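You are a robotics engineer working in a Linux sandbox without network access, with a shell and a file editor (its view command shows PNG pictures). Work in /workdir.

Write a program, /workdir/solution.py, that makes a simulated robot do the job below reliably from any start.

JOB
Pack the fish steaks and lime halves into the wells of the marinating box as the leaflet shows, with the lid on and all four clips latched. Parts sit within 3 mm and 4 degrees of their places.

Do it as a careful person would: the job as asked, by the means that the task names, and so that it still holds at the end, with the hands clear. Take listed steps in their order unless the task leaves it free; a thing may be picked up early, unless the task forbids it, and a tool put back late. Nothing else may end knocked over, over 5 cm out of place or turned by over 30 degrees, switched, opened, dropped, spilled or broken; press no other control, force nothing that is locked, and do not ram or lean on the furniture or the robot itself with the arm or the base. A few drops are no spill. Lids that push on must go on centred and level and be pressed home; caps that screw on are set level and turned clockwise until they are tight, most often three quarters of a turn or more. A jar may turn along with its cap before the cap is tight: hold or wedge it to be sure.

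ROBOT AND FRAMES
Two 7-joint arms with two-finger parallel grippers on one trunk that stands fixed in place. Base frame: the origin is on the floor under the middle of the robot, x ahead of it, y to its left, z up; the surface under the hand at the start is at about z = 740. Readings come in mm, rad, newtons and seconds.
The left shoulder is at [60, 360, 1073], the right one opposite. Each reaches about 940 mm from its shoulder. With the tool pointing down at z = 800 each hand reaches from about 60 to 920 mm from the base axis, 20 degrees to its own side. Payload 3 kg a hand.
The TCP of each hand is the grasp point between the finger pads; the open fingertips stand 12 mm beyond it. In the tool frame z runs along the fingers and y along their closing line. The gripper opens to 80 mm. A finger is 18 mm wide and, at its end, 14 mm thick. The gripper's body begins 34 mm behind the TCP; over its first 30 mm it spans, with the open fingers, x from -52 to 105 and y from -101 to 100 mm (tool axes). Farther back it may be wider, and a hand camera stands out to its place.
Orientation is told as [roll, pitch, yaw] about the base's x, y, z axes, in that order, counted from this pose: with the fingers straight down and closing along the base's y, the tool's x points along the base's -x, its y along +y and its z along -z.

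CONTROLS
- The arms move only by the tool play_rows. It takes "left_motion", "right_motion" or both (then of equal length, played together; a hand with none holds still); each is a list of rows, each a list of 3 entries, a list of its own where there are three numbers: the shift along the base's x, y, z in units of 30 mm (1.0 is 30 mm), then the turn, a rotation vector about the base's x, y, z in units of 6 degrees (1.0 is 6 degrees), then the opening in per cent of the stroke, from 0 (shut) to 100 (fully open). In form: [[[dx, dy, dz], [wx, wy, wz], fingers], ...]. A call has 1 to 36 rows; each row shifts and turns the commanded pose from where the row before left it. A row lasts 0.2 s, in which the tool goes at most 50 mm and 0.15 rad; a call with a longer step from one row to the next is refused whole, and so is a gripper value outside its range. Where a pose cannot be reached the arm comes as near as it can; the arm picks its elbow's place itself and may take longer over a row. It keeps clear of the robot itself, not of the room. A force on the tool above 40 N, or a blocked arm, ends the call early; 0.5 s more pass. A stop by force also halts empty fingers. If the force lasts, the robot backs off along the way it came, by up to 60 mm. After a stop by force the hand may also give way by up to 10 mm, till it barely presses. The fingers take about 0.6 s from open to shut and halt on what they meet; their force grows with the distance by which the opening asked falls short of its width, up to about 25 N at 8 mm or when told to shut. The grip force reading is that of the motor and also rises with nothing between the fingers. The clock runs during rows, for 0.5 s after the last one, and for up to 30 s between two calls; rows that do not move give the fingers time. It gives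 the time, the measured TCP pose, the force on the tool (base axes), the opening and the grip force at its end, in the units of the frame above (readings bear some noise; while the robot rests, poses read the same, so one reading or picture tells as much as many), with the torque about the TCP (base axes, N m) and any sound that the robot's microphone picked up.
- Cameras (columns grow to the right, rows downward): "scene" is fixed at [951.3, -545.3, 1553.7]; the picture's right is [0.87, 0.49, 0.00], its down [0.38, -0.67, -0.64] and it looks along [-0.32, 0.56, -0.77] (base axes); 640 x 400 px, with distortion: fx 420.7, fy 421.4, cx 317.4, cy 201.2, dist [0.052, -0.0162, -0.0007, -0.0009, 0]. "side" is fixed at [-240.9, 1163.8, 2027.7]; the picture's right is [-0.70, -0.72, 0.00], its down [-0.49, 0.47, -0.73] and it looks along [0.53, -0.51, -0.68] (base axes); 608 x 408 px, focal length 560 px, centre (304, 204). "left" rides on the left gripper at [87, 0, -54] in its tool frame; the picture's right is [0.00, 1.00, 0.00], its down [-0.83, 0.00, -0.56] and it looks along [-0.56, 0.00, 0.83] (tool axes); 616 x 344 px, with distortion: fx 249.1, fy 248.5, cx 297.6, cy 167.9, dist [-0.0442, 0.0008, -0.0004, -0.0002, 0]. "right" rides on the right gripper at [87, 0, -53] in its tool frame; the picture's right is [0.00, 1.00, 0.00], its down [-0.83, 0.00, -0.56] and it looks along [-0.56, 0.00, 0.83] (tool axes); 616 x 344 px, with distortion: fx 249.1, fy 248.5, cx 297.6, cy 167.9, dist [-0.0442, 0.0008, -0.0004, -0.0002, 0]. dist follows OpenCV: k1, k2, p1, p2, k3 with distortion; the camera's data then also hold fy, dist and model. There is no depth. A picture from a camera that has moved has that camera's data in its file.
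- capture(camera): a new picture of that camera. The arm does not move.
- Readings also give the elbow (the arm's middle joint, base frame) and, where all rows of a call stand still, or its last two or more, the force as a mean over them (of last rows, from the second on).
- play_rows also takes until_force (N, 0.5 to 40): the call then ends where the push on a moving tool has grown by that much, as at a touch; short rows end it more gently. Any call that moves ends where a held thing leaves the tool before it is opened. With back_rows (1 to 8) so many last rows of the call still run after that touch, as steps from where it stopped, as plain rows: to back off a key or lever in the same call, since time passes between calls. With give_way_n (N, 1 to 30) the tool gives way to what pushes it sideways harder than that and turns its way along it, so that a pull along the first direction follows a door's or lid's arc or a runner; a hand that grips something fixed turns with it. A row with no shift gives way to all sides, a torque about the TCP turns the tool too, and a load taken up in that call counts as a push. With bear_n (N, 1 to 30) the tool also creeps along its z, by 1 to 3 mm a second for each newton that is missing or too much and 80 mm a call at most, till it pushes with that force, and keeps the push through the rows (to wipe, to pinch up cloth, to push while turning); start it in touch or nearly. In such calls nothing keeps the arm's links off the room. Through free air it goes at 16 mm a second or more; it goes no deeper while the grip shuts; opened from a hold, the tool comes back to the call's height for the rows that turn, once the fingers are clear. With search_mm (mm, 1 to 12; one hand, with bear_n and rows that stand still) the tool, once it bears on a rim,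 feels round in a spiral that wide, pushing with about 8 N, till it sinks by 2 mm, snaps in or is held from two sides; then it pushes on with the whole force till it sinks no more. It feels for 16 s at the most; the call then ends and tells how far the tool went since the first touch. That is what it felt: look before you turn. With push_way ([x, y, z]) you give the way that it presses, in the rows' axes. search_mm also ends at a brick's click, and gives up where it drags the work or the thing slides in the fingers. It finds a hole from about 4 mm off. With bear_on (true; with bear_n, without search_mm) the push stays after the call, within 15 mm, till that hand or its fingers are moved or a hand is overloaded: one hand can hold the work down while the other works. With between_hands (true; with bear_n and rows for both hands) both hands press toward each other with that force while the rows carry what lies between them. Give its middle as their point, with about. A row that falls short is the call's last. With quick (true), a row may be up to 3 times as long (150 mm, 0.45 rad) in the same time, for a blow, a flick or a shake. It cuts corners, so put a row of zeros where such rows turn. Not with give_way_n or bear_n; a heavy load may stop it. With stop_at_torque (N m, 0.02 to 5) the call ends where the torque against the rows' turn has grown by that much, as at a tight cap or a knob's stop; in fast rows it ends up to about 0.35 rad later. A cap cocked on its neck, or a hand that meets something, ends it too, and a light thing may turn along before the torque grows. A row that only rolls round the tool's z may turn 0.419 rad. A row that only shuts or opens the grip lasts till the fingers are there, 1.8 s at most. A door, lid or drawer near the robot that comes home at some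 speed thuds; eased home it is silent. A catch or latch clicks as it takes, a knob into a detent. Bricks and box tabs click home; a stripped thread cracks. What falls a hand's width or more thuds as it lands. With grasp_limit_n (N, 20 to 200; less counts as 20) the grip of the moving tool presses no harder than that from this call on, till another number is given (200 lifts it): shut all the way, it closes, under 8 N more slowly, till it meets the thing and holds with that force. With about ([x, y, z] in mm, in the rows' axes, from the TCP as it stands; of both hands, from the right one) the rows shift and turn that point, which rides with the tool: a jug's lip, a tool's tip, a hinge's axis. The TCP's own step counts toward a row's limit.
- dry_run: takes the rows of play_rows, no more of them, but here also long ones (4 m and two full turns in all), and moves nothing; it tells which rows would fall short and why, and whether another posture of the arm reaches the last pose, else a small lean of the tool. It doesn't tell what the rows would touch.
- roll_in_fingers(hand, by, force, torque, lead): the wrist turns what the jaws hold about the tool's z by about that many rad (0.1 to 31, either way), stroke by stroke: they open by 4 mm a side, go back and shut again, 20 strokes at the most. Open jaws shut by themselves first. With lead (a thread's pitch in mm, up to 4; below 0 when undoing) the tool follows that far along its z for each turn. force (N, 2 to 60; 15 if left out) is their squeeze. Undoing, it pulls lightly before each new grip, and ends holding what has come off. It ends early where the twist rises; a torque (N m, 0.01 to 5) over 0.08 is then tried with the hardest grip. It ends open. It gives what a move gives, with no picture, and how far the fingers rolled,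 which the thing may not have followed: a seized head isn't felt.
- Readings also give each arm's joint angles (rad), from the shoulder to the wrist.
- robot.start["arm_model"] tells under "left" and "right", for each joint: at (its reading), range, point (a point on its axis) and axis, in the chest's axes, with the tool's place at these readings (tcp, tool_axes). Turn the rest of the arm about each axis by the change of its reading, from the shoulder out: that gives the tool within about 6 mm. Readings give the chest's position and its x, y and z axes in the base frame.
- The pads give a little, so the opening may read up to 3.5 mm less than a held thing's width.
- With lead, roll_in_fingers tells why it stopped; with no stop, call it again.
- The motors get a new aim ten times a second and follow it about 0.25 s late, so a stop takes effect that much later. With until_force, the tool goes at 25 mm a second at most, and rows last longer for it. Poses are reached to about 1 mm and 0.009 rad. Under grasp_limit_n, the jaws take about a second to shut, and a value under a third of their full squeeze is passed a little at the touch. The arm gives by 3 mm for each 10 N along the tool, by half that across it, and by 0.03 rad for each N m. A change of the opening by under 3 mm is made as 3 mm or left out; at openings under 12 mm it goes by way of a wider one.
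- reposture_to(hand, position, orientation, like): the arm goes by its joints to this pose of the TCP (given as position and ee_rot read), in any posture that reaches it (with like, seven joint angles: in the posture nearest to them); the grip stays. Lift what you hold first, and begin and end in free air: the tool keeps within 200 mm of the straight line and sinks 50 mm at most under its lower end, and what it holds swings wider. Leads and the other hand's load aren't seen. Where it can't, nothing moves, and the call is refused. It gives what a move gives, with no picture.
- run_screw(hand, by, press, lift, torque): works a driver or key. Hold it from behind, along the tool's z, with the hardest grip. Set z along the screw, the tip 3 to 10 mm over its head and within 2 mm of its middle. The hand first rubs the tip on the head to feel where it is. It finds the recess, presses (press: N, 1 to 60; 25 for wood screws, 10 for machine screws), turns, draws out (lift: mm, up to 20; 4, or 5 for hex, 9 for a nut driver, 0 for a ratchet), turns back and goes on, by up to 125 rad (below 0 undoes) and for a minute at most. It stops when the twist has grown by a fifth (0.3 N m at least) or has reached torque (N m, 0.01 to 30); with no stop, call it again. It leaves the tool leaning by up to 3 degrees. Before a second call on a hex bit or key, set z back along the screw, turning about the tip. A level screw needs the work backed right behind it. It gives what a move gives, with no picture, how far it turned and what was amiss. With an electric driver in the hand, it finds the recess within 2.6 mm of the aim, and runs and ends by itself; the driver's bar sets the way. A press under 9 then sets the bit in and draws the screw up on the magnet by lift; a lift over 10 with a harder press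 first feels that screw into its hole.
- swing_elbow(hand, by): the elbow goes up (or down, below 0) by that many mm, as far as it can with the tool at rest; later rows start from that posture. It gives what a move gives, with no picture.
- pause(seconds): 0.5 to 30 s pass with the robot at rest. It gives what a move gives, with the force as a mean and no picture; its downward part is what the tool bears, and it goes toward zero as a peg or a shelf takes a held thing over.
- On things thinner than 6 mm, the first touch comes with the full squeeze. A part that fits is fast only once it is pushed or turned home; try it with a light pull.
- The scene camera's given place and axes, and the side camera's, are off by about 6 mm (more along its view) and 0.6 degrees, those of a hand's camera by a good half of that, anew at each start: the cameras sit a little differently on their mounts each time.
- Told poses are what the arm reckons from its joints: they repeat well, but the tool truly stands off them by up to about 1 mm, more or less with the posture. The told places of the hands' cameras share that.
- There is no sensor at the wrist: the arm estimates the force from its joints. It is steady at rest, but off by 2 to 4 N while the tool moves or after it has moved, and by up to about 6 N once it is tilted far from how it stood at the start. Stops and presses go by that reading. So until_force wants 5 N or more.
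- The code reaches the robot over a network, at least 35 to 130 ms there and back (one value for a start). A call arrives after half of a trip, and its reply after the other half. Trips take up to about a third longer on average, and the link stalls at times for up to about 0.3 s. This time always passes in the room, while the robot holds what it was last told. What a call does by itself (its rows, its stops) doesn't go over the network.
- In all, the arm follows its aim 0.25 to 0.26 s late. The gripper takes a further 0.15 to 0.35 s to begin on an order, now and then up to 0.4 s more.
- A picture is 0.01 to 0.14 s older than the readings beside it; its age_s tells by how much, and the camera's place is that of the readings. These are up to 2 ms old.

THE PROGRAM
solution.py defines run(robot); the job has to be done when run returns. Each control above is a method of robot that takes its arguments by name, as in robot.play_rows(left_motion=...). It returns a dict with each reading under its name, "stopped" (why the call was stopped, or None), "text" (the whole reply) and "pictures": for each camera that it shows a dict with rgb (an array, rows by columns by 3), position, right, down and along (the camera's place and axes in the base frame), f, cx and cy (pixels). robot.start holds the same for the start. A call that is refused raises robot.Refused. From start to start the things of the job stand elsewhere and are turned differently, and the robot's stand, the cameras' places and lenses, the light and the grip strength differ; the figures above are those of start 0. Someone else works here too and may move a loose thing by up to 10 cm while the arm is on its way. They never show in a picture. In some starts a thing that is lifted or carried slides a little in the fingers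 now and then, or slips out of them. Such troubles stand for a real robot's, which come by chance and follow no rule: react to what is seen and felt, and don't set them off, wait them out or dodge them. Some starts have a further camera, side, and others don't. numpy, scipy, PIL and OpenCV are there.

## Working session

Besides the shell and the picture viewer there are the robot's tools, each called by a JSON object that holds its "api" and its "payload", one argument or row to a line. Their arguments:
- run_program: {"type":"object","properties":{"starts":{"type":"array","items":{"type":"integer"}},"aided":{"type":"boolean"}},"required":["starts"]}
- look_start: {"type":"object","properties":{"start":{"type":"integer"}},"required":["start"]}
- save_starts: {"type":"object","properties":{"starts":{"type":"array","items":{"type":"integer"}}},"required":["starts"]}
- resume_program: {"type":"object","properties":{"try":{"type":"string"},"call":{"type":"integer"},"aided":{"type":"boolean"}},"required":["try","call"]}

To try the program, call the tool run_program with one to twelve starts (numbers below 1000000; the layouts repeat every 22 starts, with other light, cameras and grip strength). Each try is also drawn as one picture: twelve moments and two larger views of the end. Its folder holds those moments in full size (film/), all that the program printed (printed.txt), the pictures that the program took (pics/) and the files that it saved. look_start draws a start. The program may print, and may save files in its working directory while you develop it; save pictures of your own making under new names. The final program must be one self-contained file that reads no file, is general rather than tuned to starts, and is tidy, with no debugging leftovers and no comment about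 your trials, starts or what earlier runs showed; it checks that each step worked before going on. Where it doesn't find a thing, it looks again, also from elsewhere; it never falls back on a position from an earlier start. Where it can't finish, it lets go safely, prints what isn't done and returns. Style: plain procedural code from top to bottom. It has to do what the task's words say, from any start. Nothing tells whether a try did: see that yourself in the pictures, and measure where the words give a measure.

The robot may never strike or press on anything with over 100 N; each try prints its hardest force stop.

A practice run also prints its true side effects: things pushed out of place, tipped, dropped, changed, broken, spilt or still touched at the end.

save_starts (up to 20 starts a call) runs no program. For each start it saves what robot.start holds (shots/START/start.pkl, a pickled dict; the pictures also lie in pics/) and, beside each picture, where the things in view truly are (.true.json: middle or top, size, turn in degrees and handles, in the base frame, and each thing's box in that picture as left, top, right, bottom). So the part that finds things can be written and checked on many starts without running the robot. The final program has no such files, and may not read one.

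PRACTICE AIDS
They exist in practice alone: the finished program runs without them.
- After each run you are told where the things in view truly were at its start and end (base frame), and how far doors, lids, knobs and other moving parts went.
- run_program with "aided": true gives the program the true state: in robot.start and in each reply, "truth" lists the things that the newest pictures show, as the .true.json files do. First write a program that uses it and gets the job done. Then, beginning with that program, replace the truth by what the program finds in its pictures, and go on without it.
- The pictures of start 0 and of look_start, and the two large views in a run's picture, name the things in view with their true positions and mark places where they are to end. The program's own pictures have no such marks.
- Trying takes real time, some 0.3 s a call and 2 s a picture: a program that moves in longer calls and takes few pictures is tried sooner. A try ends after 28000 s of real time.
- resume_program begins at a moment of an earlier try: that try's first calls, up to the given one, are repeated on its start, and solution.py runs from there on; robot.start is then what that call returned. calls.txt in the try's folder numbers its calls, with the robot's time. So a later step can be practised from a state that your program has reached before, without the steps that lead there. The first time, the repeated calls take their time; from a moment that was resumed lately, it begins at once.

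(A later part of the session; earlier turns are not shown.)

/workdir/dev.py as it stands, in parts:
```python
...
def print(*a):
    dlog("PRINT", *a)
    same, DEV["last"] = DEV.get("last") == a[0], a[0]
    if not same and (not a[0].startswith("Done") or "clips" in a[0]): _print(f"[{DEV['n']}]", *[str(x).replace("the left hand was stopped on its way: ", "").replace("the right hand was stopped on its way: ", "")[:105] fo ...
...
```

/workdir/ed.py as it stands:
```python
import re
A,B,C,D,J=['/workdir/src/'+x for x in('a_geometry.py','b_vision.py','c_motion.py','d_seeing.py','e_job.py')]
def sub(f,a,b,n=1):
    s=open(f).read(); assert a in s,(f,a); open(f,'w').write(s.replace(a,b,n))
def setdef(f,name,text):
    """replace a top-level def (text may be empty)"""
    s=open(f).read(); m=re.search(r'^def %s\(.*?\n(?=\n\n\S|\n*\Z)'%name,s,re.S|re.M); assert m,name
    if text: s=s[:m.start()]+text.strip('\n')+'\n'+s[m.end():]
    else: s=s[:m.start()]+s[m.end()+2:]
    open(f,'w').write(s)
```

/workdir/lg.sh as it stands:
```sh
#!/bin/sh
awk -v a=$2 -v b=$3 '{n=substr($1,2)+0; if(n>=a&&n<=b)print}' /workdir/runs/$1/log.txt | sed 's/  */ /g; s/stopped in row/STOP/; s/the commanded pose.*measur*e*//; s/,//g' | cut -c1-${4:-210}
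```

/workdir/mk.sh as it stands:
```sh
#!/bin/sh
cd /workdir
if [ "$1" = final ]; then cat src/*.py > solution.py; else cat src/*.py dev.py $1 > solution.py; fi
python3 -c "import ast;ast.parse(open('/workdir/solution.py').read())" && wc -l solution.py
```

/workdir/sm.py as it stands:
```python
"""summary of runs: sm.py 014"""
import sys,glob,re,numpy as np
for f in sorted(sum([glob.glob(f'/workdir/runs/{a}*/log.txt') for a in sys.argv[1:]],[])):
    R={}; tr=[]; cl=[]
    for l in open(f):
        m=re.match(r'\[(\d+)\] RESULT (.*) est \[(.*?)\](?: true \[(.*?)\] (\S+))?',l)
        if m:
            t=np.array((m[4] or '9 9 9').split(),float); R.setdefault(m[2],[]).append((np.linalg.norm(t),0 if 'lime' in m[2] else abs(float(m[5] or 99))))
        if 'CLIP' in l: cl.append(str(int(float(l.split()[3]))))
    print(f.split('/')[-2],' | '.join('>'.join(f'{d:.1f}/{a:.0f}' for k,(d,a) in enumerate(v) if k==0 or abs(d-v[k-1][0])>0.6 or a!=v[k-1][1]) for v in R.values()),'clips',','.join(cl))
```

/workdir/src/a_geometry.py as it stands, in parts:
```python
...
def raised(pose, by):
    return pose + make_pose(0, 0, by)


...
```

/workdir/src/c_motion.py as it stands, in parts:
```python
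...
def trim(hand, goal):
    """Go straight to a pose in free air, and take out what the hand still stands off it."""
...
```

{"api": "run_program", "payload": {
  "starts": [22,30,31,32],
  "aided": true
}}

```text
start 22: the program ran to its end; ended at 960 s after 509 calls; force stops 0; side effects: none; picture: runs/020_start22/film.png
truly, at the start (base frame, mm): steel marinating box middle [741.0, 189.0, 773.0], turned -118.0 degrees; white upper deck middle [608.0, 525.0, 755.0], turned -104.0 degrees; clear box lid middle [931.0, 546.0, 756.0], turned 180.0 degrees; turmeric rubbed fish steak middle [551.0, -108.0, 751.0], turned -30.0 degrees; turmeric rubbed fish steak middle [604.0, -221.0, 751.0], turned -84.0 degrees; turmeric rubbed fish steak middle [663.0, -97.0, 751.0], turned -82.0 degrees; turmeric rubbed fish steak middle [690.0, -285.0, 750.0], turned -174.0 degrees; turmeric rubbed fish steak middle [742.0, -83.0, 751.0], turned -71.0 degrees; turmeric rubbed fish steak middle [681.0, -203.0, 751.0], turned -71.0 degrees; turmeric rubbed fish steak middle [839.0, -38.0, 751.0], turned 168.0 degrees; turmeric rubbed fish steak middle [872.0, -201.0, 751.0], turned 161.0 degrees; lime half middle [521.0, 128.0, 754.0], turned -92.0 degrees; lime half middle [519.0, 60.0, 754.0], turned -92.0 degrees; front box clip middle [633.0, 245.0, 781.0], turned to 70.0 degrees (shut 0.0, open 70.0); right box clip middle [669.0, 50.0, 781.0], turned to 70.0 degrees (shut 0.0, open 70.0); left box clip middle [814.0, 328.0, 781.0], turned to 70.0 degrees (shut 0.0, open 70.0)
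truly, at the end (base frame, mm): steel marinating box middle [741.0, 189.0, 773.0], turned -118.0 degrees; white upper deck middle [741.0, 189.0, 787.0], turned -118.0 degrees; clear box lid middle [742.0, 190.0, 816.0], turned -118.0 degrees; turmeric rubbed fish steak middle [738.0, 274.0, 755.0], turned -117.0 degrees; turmeric rubbed fish steak middle [669.0, 144.0, 755.0], turned -118.0 degrees; turmeric rubbed fish steak middle [814.0, 235.0, 755.0], turned 62.0 degrees; turmeric rubbed fish steak middle [813.0, 233.0, 785.0], turned -117.0 degrees; turmeric rubbed fish steak middle [744.0, 104.0, 755.0], turned -118.0 degrees; turmeric rubbed fish steak middle [738.0, 274.0, 785.0], turned 62.0 degrees; turmeric rubbed fish steak middle [670.0, 145.0, 785.0], turned 63.0 degrees; turmeric rubbed fish steak middle [745.0, 105.0, 785.0], turned 63.0 degrees; lime half middle [692.0, 214.0, 786.0], turned 16.0 degrees; lime half middle [790.0, 164.0, 786.0], turned -89.0 degrees; left box clip middle [814.0, 328.0, 781.0], turned to 70.0 degrees (shut 0.0, open 70.0); front box clip middle [633.0, 245.0, 781.0], turned to 70.0 degrees (shut 0.0, open 70.0); back box clip middle [849.0, 132.0, 781.0], turned to 70.0 degrees (shut 0.0, open 70.0)
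truly, parts that move: front box clip turns from 0 (shut) to 70 (open) degrees: 70 at the start, 70 to 70 on the way, 70 at the end; right box clip turns from 0 (shut) to 70 (open) degrees: 70 at the start, 70 to 70 on the way, 70 at the end; left box clip turns from 0 (shut) to 70 (open) degrees: 70 at the start, 70 to 70 on the way, 70 at the end; back box clip turns from 0 (shut) to 70 (open) degrees: 70 at the start, 70 to 70 on the way, 70 at the end
[303] Trouble with the upper steaks: stopped in row 6 (left hand): the held thing left the tool; the commanded 
Traceback (most recent call last):
  File "solution.py", line 1474, in run
    _run(Spy(robot))
    ~~~~^^^^^^^^^^^^
  File "solution.py", line 1373, in run
    carry_out(*steps[0])
    ~~~~~~~~~^^^^^^^^^^^
  File "solution.py", line 1360, in carry_out
    work(items)
    ~~~~^^^^^^^
  File "solution.py", line 1296, in latch
    raise_clip(clip, angle)
    ~~~~~~~~~~^^^^^^^^^^^^^
  File "solution.py", line 1269, in raise_clip
    trim("left")
    ~~~~^^^^^^^^
TypeError: trim() missing 1 required positional argument: 'goal'

start 30: the program ran to its end; ended at 1207 s after 640 calls; force stops 0; side effects: none; picture: runs/020_start30/film.png
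truly, at the start (base frame, mm): steel marinating box middle [758.0, 126.0, 773.0], turned -108.0 degrees; white upper deck middle [568.0, 438.0, 755.0], turned 86.0 degrees; clear box lid middle [781.0, 431.0, 756.0], turned -92.0 degrees; turmeric rubbed fish steak middle [510.0, -152.0, 751.0], turned 78.0 degrees; turmeric rubbed fish steak middle [538.0, -366.0, 750.0], turned 79.0 degrees; turmeric rubbed fish steak middle [654.0, -169.0, 751.0], turned 111.0 degrees; turmeric rubbed fish steak middle [634.0, -301.0, 751.0], turned 97.0 degrees; turmeric rubbed fish steak middle [775.0, -164.0, 751.0], turned 8.0 degrees; turmeric rubbed fish steak middle [769.0, -286.0, 751.0], turned -162.0 degrees; turmeric rubbed fish steak middle [911.0, -165.0, 749.0], turned 114.0 degrees; turmeric rubbed fish steak middle [779.0, -379.0, 749.0], turned -10.0 degrees; lime half middle [508.0, 146.0, 754.0], turned -83.0 degrees; lime half middle [517.0, 79.0, 754.0], turned -83.0 degrees; front box clip middle [642.0, 163.0, 781.0], turned to 70.0 degrees (shut 0.0, open 70.0); steel fish board middle [655.0, -226.0, 741.0], turned -88.0 degrees; small steel dish middle [512.0, 113.0, 744.0], turned -83.0 degrees
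truly, at the end (base frame, mm): steel marinating box middle [758.0, 126.0, 773.0], turned -108.0 degrees; white upper deck middle [757.0, 128.0, 787.0], turned 73.0 degrees; clear box lid middle [758.0, 127.0, 816.0], turned -108.0 degrees; turmeric rubbed fish steak middle [739.0, 210.0, 755.0], turned -108.0 degrees; turmeric rubbed fish steak middle [821.0, 184.0, 755.0], turned -107.0 degrees; turmeric rubbed fish steak middle [738.0, 210.0, 785.0], turned 73.0 degrees; turmeric rubbed fish steak middle [819.0, 184.0, 785.0], turned -107.0 degrees; turmeric rubbed fish steak middle [776.0, 46.0, 785.0], turned 74.0 degrees; turmeric rubbed fish steak middle [694.0, 71.0, 785.0], turned -107.0 degrees; lime half middle [706.0, 143.0, 786.0], turned -144.0 degrees; lime half middle [810.0, 111.0, 786.0], turned 95.0 degrees; left box clip middle [805.0, 276.0, 781.0], turned to 70.0 degrees (shut 0.0, open 70.0); front box clip middle [641.0, 163.0, 781.0], turned to 70.0 degrees (shut 0.0, open 70.0); back box clip middle [874.0, 90.0, 781.0], turned to 70.0 degrees (shut 0.0, open 70.0); leaflet middle [1049.0, 179.0, 873.0], turned -90.0 degrees; right box clip middle [710.0, -23.0, 781.0], turned to 70.0 degrees (shut 0.0, open 70.0)
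truly, parts that move: front box clip turns from 0 (shut) to 70 (open) degrees: 70 at the start, 70 to 70 on the way, 70 at the end; right box clip turns from 0 (shut) to 70 (open) degrees: 70 at the start, 70 to 70 on the way, 70 at the end; back box clip turns from 0 (shut) to 70 (open) degrees: 70 at the start, 70 to 70 on the way, 70 at the end; left box clip turns from 0 (shut) to 70 (open) degrees: 70 at the start, 70 to 70 on the way, 70 at the end
[136] Trouble with the lower steaks: stopped in row 7 (right hand): the held thing left the tool; the commanded
[213] Trouble with the lower steaks: stopped in row 5 (left hand): the held thing left the tool; the commanded 
[354] Trouble with the upper steaks: stopped in row 5 (right hand): the held thing left the tool; the commanded
[476] Trouble with the upper steaks: stopped in row 11 (right hand): the held thing left the tool; the commande
[534] Trouble with the upper steaks: the fingers met something on the way to the steak
Traceback (most recent call last):
  File "solution.py", line 1474, in run
    _run(Spy(robot))
    ~~~~^^^^^^^^^^^^
  File "solution.py", line 1373, in run
    carry_out(*steps[0])
    ~~~~~~~~~^^^^^^^^^^^
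  File "solution.py", line 1360, in carry_out
    work(items)
    ~~~~^^^^^^^
  File "solution.py", line 1296, in latch
    raise_clip(clip, angle)
    ~~~~~~~~~~^^^^^^^^^^^^^
  File "solution.py", line 1269, in raise_clip
    trim("left")
    ~~~~^^^^^^^^
TypeError: trim() missing 1 required positional argument: 'goal'

start 31: the program ran to its end; ended at 911 s after 490 calls; force stops 0; side effects: none; picture: runs/020_start31/film.png
truly, at the start (base frame, mm): steel marinating box middle [742.0, 191.0, 773.0], turned -168.0 degrees; white upper deck middle [604.0, 485.0, 755.0], turned -173.0 degrees; clear box lid middle [859.0, 515.0, 756.0], turned -95.0 degrees; turmeric rubbed fish steak middle [711.0, -2.0, 749.0], turned 128.0 degrees; turmeric rubbed fish steak middle [517.0, -189.0, 751.0], turned -70.0 degrees; turmeric rubbed fish steak middle [686.0, -311.0, 750.0], turned -154.0 degrees; turmeric rubbed fish steak middle [607.0, -82.0, 751.0], turned -151.0 degrees; turmeric rubbed fish steak middle [783.0, -184.0, 751.0], turned 61.0 degrees; turmeric rubbed fish steak middle [578.0, -304.0, 750.0], turned -22.0 degrees; turmeric rubbed fish steak middle [888.0, -167.0, 749.0], turned 166.0 degrees; turmeric rubbed fish steak middle [791.0, -298.0, 751.0], turned 163.0 degrees; lime half middle [528.0, 137.0, 754.0], turned -100.0 degrees; lime half middle [516.0, 70.0, 754.0], turned -100.0 degrees; right box clip middle [588.0, 159.0, 781.0], turned to 70.0 degrees (shut 0.0, open 70.0); small steel dish middle [522.0, 104.0, 744.0], turned -100.0 degrees; front box clip middle [717.0, 310.0, 781.0], turned to 70.0 degrees (shut 0.0, open 70.0)
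truly, at the end (base frame, mm): steel marinating box middle [742.0, 191.0, 773.0], turned -168.0 degrees; white upper deck middle [741.0, 192.0, 787.0], turned -168.0 degrees; clear box lid middle [742.0, 192.0, 816.0], turned 12.0 degrees; turmeric rubbed fish steak middle [661.0, 218.0, 785.0], turned 11.0 degrees; turmeric rubbed fish steak middle [823.0, 164.0, 755.0], turned 12.0 degrees; turmeric rubbed fish steak middle [804.0, 249.0, 785.0], turned -168.0 degrees; turmeric rubbed fish steak middle [805.0, 248.0, 755.0], turned 10.0 degrees; turmeric rubbed fish steak middle [678.0, 134.0, 755.0], turned -169.0 degrees; turmeric rubbed fish steak middle [678.0, 135.0, 785.0], turned 13.0 degrees; turmeric rubbed fish steak middle [822.0, 164.0, 785.0], turned -169.0 degrees; lime half middle [731.0, 246.0, 786.0], turned -59.0 degrees; lime half middle [752.0, 137.0, 786.0], turned -104.0 degrees; left box clip middle [895.0, 223.0, 781.0], turned to 70.0 degrees (shut 0.0, open 70.0); leaflet middle [1043.0, 117.0, 873.0], turned -99.0 degrees; back box clip middle [767.0, 72.0, 781.0], turned to 70.0 degrees (shut 0.0, open 70.0); front box clip middle [717.0, 310.0, 781.0], turned to 70.0 degrees (shut 0.0, open 70.0)
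truly, parts that move: right box clip turns from 0 (shut) to 70 (open) degrees: 70 at the start, 70 to 70 on the way, 70 at the end; front box clip turns from 0 (shut) to 70 (open) degrees: 70 at the start, 70 to 70 on the way, 70 at the end; back box clip turns from 0 (shut) to 70 (open) degrees: 70 at the start, 70 to 70 on the way, 70 at the end; left box clip turns from 0 (shut) to 70 (open) degrees: 70 at the start, 70 to 70 on the way, 70 at the end
Traceback (most recent call last):
  File "solution.py", line 1474, in run
    _run(Spy(robot))
    ~~~~^^^^^^^^^^^^
  File "solution.py", line 1373, in run
    carry_out(*steps[0])
    ~~~~~~~~~^^^^^^^^^^^
  File "solution.py", line 1360, in carry_out
    work(items)
    ~~~~^^^^^^^
  File "solution.py", line 1296, in latch
    raise_clip(clip, angle)
    ~~~~~~~~~~^^^^^^^^^^^^^
  File "solution.py", line 1269, in raise_clip
    trim("left")
    ~~~~^^^^^^^^
TypeError: trim() missing 1 required positional argument: 'goal'

start 32: the program ran to its end; ended at 805 s after 442 calls; force stops 0; side effects: none; picture: runs/020_start32/film.png
truly, at the start (base frame, mm): steel marinating box middle [695.0, 225.0, 773.0], turned -107.0 degrees; white upper deck middle [564.0, 573.0, 755.0], turned -98.0 degrees; clear box lid middle [823.0, 601.0, 756.0], turned -92.0 degrees; turmeric rubbed fish steak middle [521.0, -207.0, 751.0], turned 115.0 degrees; turmeric rubbed fish steak middle [435.0, -247.0, 750.0], turned 82.0 degrees; turmeric rubbed fish steak middle [666.0, -287.0, 749.0], turned 136.0 degrees; turmeric rubbed fish steak middle [628.0, -106.0, 751.0], turned -125.0 degrees; turmeric rubbed fish steak middle [795.0, -38.0, 750.0], turned -106.0 degrees; turmeric rubbed fish steak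 middle [903.0, -131.0, 749.0], turned -87.0 degrees; turmeric rubbed fish steak middle [716.0, -14.0, 751.0], turned 82.0 degrees; turmeric rubbed fish steak middle [511.0, -99.0, 751.0], turned -90.0 degrees; lime half middle [510.0, 132.0, 754.0], turned -92.0 degrees; lime half middle [507.0, 64.0, 754.0], turned -92.0 degrees; front box clip middle [578.0, 261.0, 781.0], turned to 70.0 degrees (shut 0.0, open 70.0); small steel dish middle [509.0, 98.0, 744.0], turned -92.0 degrees; right box clip middle [649.0, 75.0, 781.0], turned to 70.0 degrees (shut 0.0, open 70.0)
truly, at the end (base frame, mm): steel marinating box middle [695.0, 225.0, 773.0], turned -107.0 degrees; white upper deck middle [694.0, 225.0, 787.0], turned -107.0 degrees; clear box lid middle [694.0, 226.0, 816.0], turned -107.0 degrees; turmeric rubbed fish steak middle [756.0, 284.0, 755.0], turned -106.0 degrees; turmeric rubbed fish steak middle [715.0, 143.0, 755.0], turned 71.0 degrees; turmeric rubbed fish steak middle [756.0, 282.0, 785.0], turned -107.0 degrees; turmeric rubbed fish steak middle [632.0, 168.0, 755.0], turned 75.0 degrees; turmeric rubbed fish steak middle [633.0, 168.0, 785.0], turned -107.0 degrees; turmeric rubbed fish steak middle [714.0, 144.0, 785.0], turned 73.0 degrees; turmeric rubbed fish steak middle [674.0, 308.0, 785.0], turned 74.0 degrees; turmeric rubbed fish steak middle [676.0, 309.0, 755.0], turned 74.0 degrees; lime half middle [643.0, 241.0, 786.0], turned -169.0 degrees; lime half middle [747.0, 210.0, 786.0], turned 86.0 degrees; left box clip middle [740.0, 376.0, 781.0], turned to 70.0 degrees (shut 0.0, open 70.0); front box clip middle [578.0, 261.0, 781.0], turned to 70.0 degrees (shut 0.0, open 70.0); back box clip middle [811.0, 190.0, 781.0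], turned to 70.0 degrees (shut 0.0, open 70.0)
truly, parts that move: front box clip turns from 0 (shut) to 70 (open) degrees: 70 at the start, 70 to 70 on the way, 70 at the end; right box clip turns from 0 (shut) to 70 (open) degrees: 70 at the start, 70 to 70 on the way, 70 at the end; left box clip turns from 0 (shut) to 70 (open) degrees: 70 at the start, 70 to 70 on the way, 70 at the end; back box clip turns from 0 (shut) to 70 (open) degrees: 70 at the start, 70 to 70 on the way, 70 at the end
Traceback (most recent call last):
  File "solution.py", line 1474, in run
    _run(Spy(robot))
    ~~~~^^^^^^^^^^^^
  File "solution.py", line 1373, in run
    carry_out(*steps[0])
    ~~~~~~~~~^^^^^^^^^^^
  File "solution.py", line 1360, in carry_out
    work(items)
    ~~~~^^^^^^^
  File "solution.py", line 1296, in latch
    raise_clip(clip, angle)
    ~~~~~~~~~~^^^^^^^^^^^^^
  File "solution.py", line 1269, in raise_clip
    trim("left")
    ~~~~^^^^^^^^
TypeError: trim() missing 1 required positional argument: 'goal'
```

```bash
cd /workdir && python3 - <<'EOF'
exec(open('ed.py').read())
sub(J,'''    trim("left")
''','''    trim("left", raised(path[0], 25))
''')
EOF
cat > chk.py <<'EOF'
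import ast,builtins,glob,symtable
src=''.join(open(f).read() for f in sorted(glob.glob('/workdir/src/*.py'))); T=ast.parse(src)
defs={n.name:n for n in T.body if isinstance(n,ast.FunctionDef)}
top=symtable.symtable(src,'x','exec'); names={s.get_name() for s in top.get_symbols() if s.is_assigned() or s.is_imported() or s.is_namespace()}
def walk(t):
    for s in t.get_symbols():
        if s.is_global() and s.is_referenced() and s.get_name() not in names and not hasattr(builtins,s.get_name()): print('undefined',s.get_name(),'in',t.get_name())
    for c in t.get_children(): walk(c)
walk(top)
used={n.id for n in ast.walk(T) if isinstance(n,ast.Name) and isinstance(n.ctx,ast.Load)}
print('unused',names-used-{'run'})
for f in defs.values():
    loads={n.id for n in ast.walk(f) if isinstance(n,ast.Name) and isinstance(n.ctx,ast.Load)}
    st={n.id for n in ast.walk(f) if isinstance(n,ast.Name) and isinstance(n.ctx,ast.Store)}|{a.arg for a in f.args.args}
    if st-loads-{'_'}: print('unused local',f.name,st-loads-{'_'})
    if st&set(defs): print('shadows',f.name,st&set(defs))
for n in ast.walk(T):
    if isinstance(n,ast.Call) and isinstance(n.func,ast.Name) and n.func.id in defs and not any(isinstance(a,ast.Starred) for a in n.args):
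        a=defs[n.func.id].args; k=len(n.args)+len([x for x in n.keywords if x.arg in [y.arg for y in a.args]])
        if not len(a.args)-len(a.defaults)<=k<=len(a.args): print('args',n.func.id,n.lineno)
for i,l in enumerate(src.split('\n')):
    if len(l)>120: print('long',i+1,l[:60])
EOF
python3 chk.py; ./mk.sh; python3 sm.py 020; f() { ./lg.sh $1 $2 $3 250 | grep -v spot | sed 's/F .* t [0-9.]*//; s/(left hand).*inhand//' | cut -c1-150; }; f 020_start30 526 535; grep -h "FALLEN\|fit search" runs/020_*/log.txt runs/019_*/log.txt | sed 's/  */ /g'
```

```text
unused set()
unused local fit {'unknown'}
long 1319     STATE.update(robot=robot, reply=start, held=None, beyond
1480 solution.py
020_start22 0.9/1 | 1.8/1>1.9/0 | 0.6/0 | 0.9/0 | 0.0/0 | 0.9/0 | 0.7/0 | 0.7/0 | 0.5/1 | 1.3/1 | 0.7/1 | 1.5/0 clips 70
020_start30 1.7/0 | 2.5/0>1.4/1 | 0.2/0 | 0.5/1 | 2.3/1 | 0.7/0 | 1.5/0 | 1.0/1>1.8/1 | 2.3/1 | 2.0/1 | 3.7/3>2.8/2 | 1.0/0 clips 70
020_start31 1.2/2>0.3/2 | 1.1/0 | 2.0/0 | 1.9/1>1.0/1 | 1.4/0 | 1.1/0 | 1.1/0 | 1.5/0 | 1.6/1 | 1.1/1 | 1.1/1 | 1.0/0 clips 70
020_start32 2.3/1 | 1.4/1 | 1.4/2 | 0.5/2 | 1.0/0 | 0.8/0 | 0.9/0 | 0.9/1 | 1.3/0 | 0.9/0 | 1.9/0 | 1.4/0 clips 70
[526] fit check_box deck [756.9 128.1 772. 72.5 0. 0. ] 0.89 0.50 ERR [-0.1 0.1 -0. ] -0.5 tilt 0.0
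[526] fit inspect steak [693.6 72.4 776. 72.7 0. 0. ] 0.77 1.00 ERR [-0.4 1.4 -0. ] -0.3 tilt 0.0
[526] marks inspect False [0. 0. 0. 0.] ERR [-0.4 1.4 -0. ] -0.3 tilt 0.0
[526] marks inspect True [ 1. -0.4 0. -0.3] ERR [ 0.6 1. -0. ] -0.6 tilt 0.0
[526] RESULT steak(-734336) est [ 1.1 -0.1 0. -0.1 0. 0. ] true [1.3 1.5 0. ] 1.0 tilt 0.0 True
[527] move travel l 20 [400.1 539.7 1019.7] [0.1 0.2 0.1]  
[528] move travel r 26 [851.6 -138.2 849.8] [ -0.3 25.1 149.7]  
[529] fit confirm steak [ 910.7 -164.5 741. 114. 0. 0. ] 1.00 1.00 ERR [-0.3 0.5 1. ] -0.0 tilt 0.0
[530] move travel r 13 [910.5 -165.4 792.6] [ -0.3 35.3 -171.2]  
[531] fit line_up steak [ 911.8 -164.3 741. 113.8 0. 0. ] 1.00 1.00 ERR [0.8 0.7 1. ] -0.2 tilt 0.0
[531] fit line_up steak [ 911.1 -164.4 739.4 113.9 0. 0. ] 1.00 2.00 ERR [ 0.1 0.6 -0.6] -0.1 tilt 0.0
[532] move travel r 3 [903.7 -166.7 786.7] [ -0.3 35.3 -171.2]  
[533] move trim r 2 [904.2 -165.4 780.7] [ -0.1 34.8 -171.1]  
[534] pick fetch r 7 [905.3 -165.6 775.7] [ -0.1 34.8 -171.1]  
[534] PRINT Trouble with the upper steaks: the fingers met something on the way to the steak
[535] fingers release r 5 [905.4 -165.7 776.0] [ 0. 34.8 -171.1]  
[182] FALLEN deck 0.89 [622.3 586.8 741.8 75.9 3.6 0.4] ERR [-0.6 -2.1 1.8] -0.1 tilt 0.0
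[182] fit search deck [623.2 588.3 739. 75.7 0.1 0.1] 0.87 2.40 ERR [ 0.2 0.3 -1. ] -0.3 tilt 0.0
[314] FALLEN steak 0.96 [ 621.2 -160.9 739.5 -71. 1. -12.3] ERR [ 0.3 -0. -2.7] -0.0 tilt 0.0
[314] fit search steak [ 619.3 -159.9 740.8 -70.5 0.2 -4.5] 1.00 3.00 ERR [-0.4 1. -1.2] 0.5 tilt 0.0
[475] FALLEN lid 0.90 [818. 498.2 740.8 -2.2 -0.7 -0.9] ERR [-1.2 1.4 0.8] -0.2 tilt 0.0
[475] fit search lid [818. 497.9 741.4 -2.3 0.2 -0. ] 0.97 2.88 ERR [-1. 0.9 1.4] -0.3 tilt 0.0
[146] FALLEN steak 0.97 [ 536.4 -301.2 738.2 75.8 8.4 6. ] ERR [ 1.3 0.5 -4. ] -4.2 tilt 0.0
[146] fit search steak [ 536.6 -303.3 741. 78.8 -0.2 1.1] 1.00 3.00 ERR [ 0.8 -0.3 -1. ] -1.2 tilt 0.0
[224] FALLEN steak 0.96 [ 600.1 -184.1 739.1 -60.2 -3.9 7.3] ERR [ 1.2 -1.5 -3. ] -7.2 tilt 0.0
[224] fit search steak [ 600.4 -181.7 740.8 -53.7 -0.7 0.1] 1.00 3.00 ERR [ 0.4 0.4 -1.2] -0.7 tilt 0.0
[366] FALLEN steak 0.97 [ 775.6 -169.7 738.9 12.3 -16.9 6.6] ERR [ 2.6 -2.1 -3.6] 4.3 tilt 0.0
[366] fit search steak [ 773.9 -165.7 741.7 8.4 -4.4 0.3] 1.00 3.00 ERR [-0. 0. -0.3] 0.4 tilt 0.0
[486] FALLEN steak 0.98 [ 646.6 -235.5 738.2 -4. -11.5 10.6] ERR [ 1.2 -2.7 -4.2] 6.0 tilt 0.0
[486] fit search steak [ 647.4 -232. 741.2 -10.5 -2.9 0.9] 1.00 3.00 ERR [ 0.5 -0.6 -0.9] -0.5 tilt 0.0
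[546] FALLEN steak 0.97 [ 907.2 -169.7 743.8 100.2 -23.1 13.3] ERR [-1.8 -1.2 2.8] -13.8 tilt 0.0
[546] fit search steak [ 910.5 -165.3 738.5 113.5 -3.5 3.2] 1.00 3.00 ERR [ 0. 0.3 -1.6] -0.5 tilt 0.0
[57] FALLEN steak 0.97 [506.5 -95.6 739.3 -90.1 9.7 9.3] ERR [-2. 0.9 -3. ] -0.1 tilt 0.0
[57] fit search steak [509.3 -98.5 742.3 -89.8 0.4 1.2] 1.00 3.00 ERR [-0.5 -0.6 0.3] 0.2 tilt 0.0
[69] FALLEN steak 1.00 [ 560.8 -134.9 741.1 92.6 7.4 11.1] ERR [-1.5 0.9 -1.2] 3.6 tilt 0.0
[69] fit search steak [ 563. -136.7 743.6 89. -0.4 1.2] 1.00 3.00 ERR [-0.8 0.3 1.6] 0.0 tilt 0.0
[118] FALLEN steak 0.77 [758. 286.8 748.3 82.5 13.5 10.4] ERR [-0.4 2.7 1.9] 8.5 tilt 0.0
[118] fit search steak [760.4 282.7 748.5 74.1 0.6 -6.6] 0.81 3.00 ERR [-0.7 0.6 2.4] 0.1 tilt 0.0
[106] FALLEN steak 0.97 [ 517.4 -180. 738.3 83. 3.3 12.1] ERR [-1.7 -0.5 -3.9] 1.0 tilt 0.0
[106] fit search steak [ 519.8 -180.4 741.3 81.6 0. 0.7] 1.00 3.00 ERR [-1.1 -0.4 -0.7] -0.4 tilt 0.0
[251] FALLEN steak 1.00 [ 668.5 -216.3 738.3 -65.3 -4.9 0.7] ERR [-1.4 -1.5 -3.7] -2.3 tilt 0.0
[251] fit search steak [ 669. -214.5 741.5 -62.3 -0.7 -0.6] 1.00 3.00 ERR [-1.1 -0.4 -0.5] 0.7 tilt 0.0
```

```bash
cd /workdir && ./lg.sh 020_start30 532 558 260 | grep -v "spot\|mount\|FALLEN" | sed 's/(right hand)//' | cut -c1-175 | grep -v "^\[5\(3[7-9]\|4[0-6]\)"; grep "RESULT steak(-73,-43,36\|RESULT deck" runs/020_start30/log.txt
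```

```text
[532] move travel r 3 [903.7 -166.7 786.7] [ -0.3 35.3 -171.2] F [0.5 0.1 -1.2] op 79.8 0.0 t 1009.9 
[533] move trim r 2 [904.2 -165.4 780.7] [ -0.1 34.8 -171.1] F [1.6 0.9 -0.2] op 79.8 0.0 t 1010.9 
[534] pick fetch r 7 [905.3 -165.6 775.7] [ -0.1 34.8 -171.1] F [1.1 -0.1 0.5] op 79.8 0.1 t 1011.8 
[534] PRINT Trouble with the upper steaks: the fingers met something on the way to the steak
[535] fingers release r 5 [905.4 -165.7 776.0] [ 0. 34.8 -171.1] F [1.1 0.0 0.6] op 79.8 0.0 t 1013.4 
[536] move rise r 5 [905.0 -166.1 844.1] [ 0. 35. -171.2] F [0.7 0.8 0.2] op 79.8 0.0 t 1014.9 
[547] move travel r 9 [855.4 -166.5 846.0] [ 0.1 25.2 180. ] F [-0.5 0.5 -0.4] op 79.8 0.1 t 1049.6 
[548] fit confirm steak [ 910.7 -164.6 741. 113.8 0. 0. ] 1.00 1.00 ERR [-0.3 0.4 1. ] -0.2 tilt 0.0
[549] move travel r 9 [911.2 -166.7 785.1] [ 0.1 35.2 -171.6] F [0.0 0.7 -0.3] op 79.8 0.0 t 1052.3 
[550] fit line_up steak [ 911.8 -164.8 741. 114. 0. 0. ] 1.00 1.00 ERR [0.8 0.2 1. ] -0.0 tilt 0.0
[550] fit line_up steak [ 911.1 -164.8 739.4 113.9 0. 0. ] 1.00 2.00 ERR [ 0.1 0.2 -0.6] -0.1 tilt 0.0
[551] move travel r 3 [905.3 -167.9 779.8] [ 0. 35.2 -171.6] F [1.1 0.8 -1.7] op 79.8 0.1 t 1053.5 
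[552] move trim r 2 [904.2 -165.2 779.9] [ 0.1 35.2 -171.1] F [0.7 -0.5 -0.3] op 79.8 0.1 t 1054.5 
[553] move trim r 2 [904.2 -166.4 780.2] [ 0.2 34.9 -170.6] F [-0.7 0.5 0.5] op 79.8 0.1 t 1055.4 
[554] pick fetch r 7 [911.0 -164.2 759.5] [ 0.2 34.8 -171.1] F [1.9 0.8 0.4] op 79.8 0.0 t 1057.4 
[555] fingers squeeze r 5 [911.0 -164.2 759.7] [ -0.3 34.6 -171.5] F [0.7 0.6 -0.4] op 71.2 3.2 t 1059.3 inhand [ 6.9 -0.3 -8.3] yaw -74 tilt 0.0
[556] fingers squeeze r 5 [911.0 -164.2 759.7] [ -0.3 34.6 -171.5] F [0.7 0.4 -0.8] op 78.3 0.2 t 1061.1 inhand [ 6.9 -0.3 -8.3] yaw -74 tilt 0.0
[557] fingers squeeze r 5 [911.0 -164.1 759.7] [ -0.3 34.6 -171.4] F [0.8 0.7 -0.7] op 70.7 4.8 t 1063.0 inhand [ 6.9 -0.2 -8.3] yaw -74 tilt 0.0
[285] RESULT deck(0,0,32) est [ 0.4  0.8 -0.7  0.   0.1 -0.1] true [1.6 1.6 0. ] 1.0 tilt 0.0 True
[287] RESULT deck(0,0,32) est [ 0.4  0.8 -0.7  0.   0.1 -0.1] true [1.6 1.6 0. ] 1.0 tilt 0.0 True
[589] RESULT steak(-73,-43,36) est [2.  0.8 0.  0.3 0.  0. ] true [3.  2.2 0. ] 3.0 tilt 0.0 True
[597] RESULT steak(-73,-43,36) est [ 1.2  0.5  0.  -0.2  0.   0. ] true [2.1 1.8 0. ] 2.0 tilt 0.0 True
[605] RESULT steak(-73,-43,36) est [ 1.3  0.5 -0.  -0.5  0.   0. ] true [2.1 1.8 0. ] 2.0 tilt 0.0 True
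```

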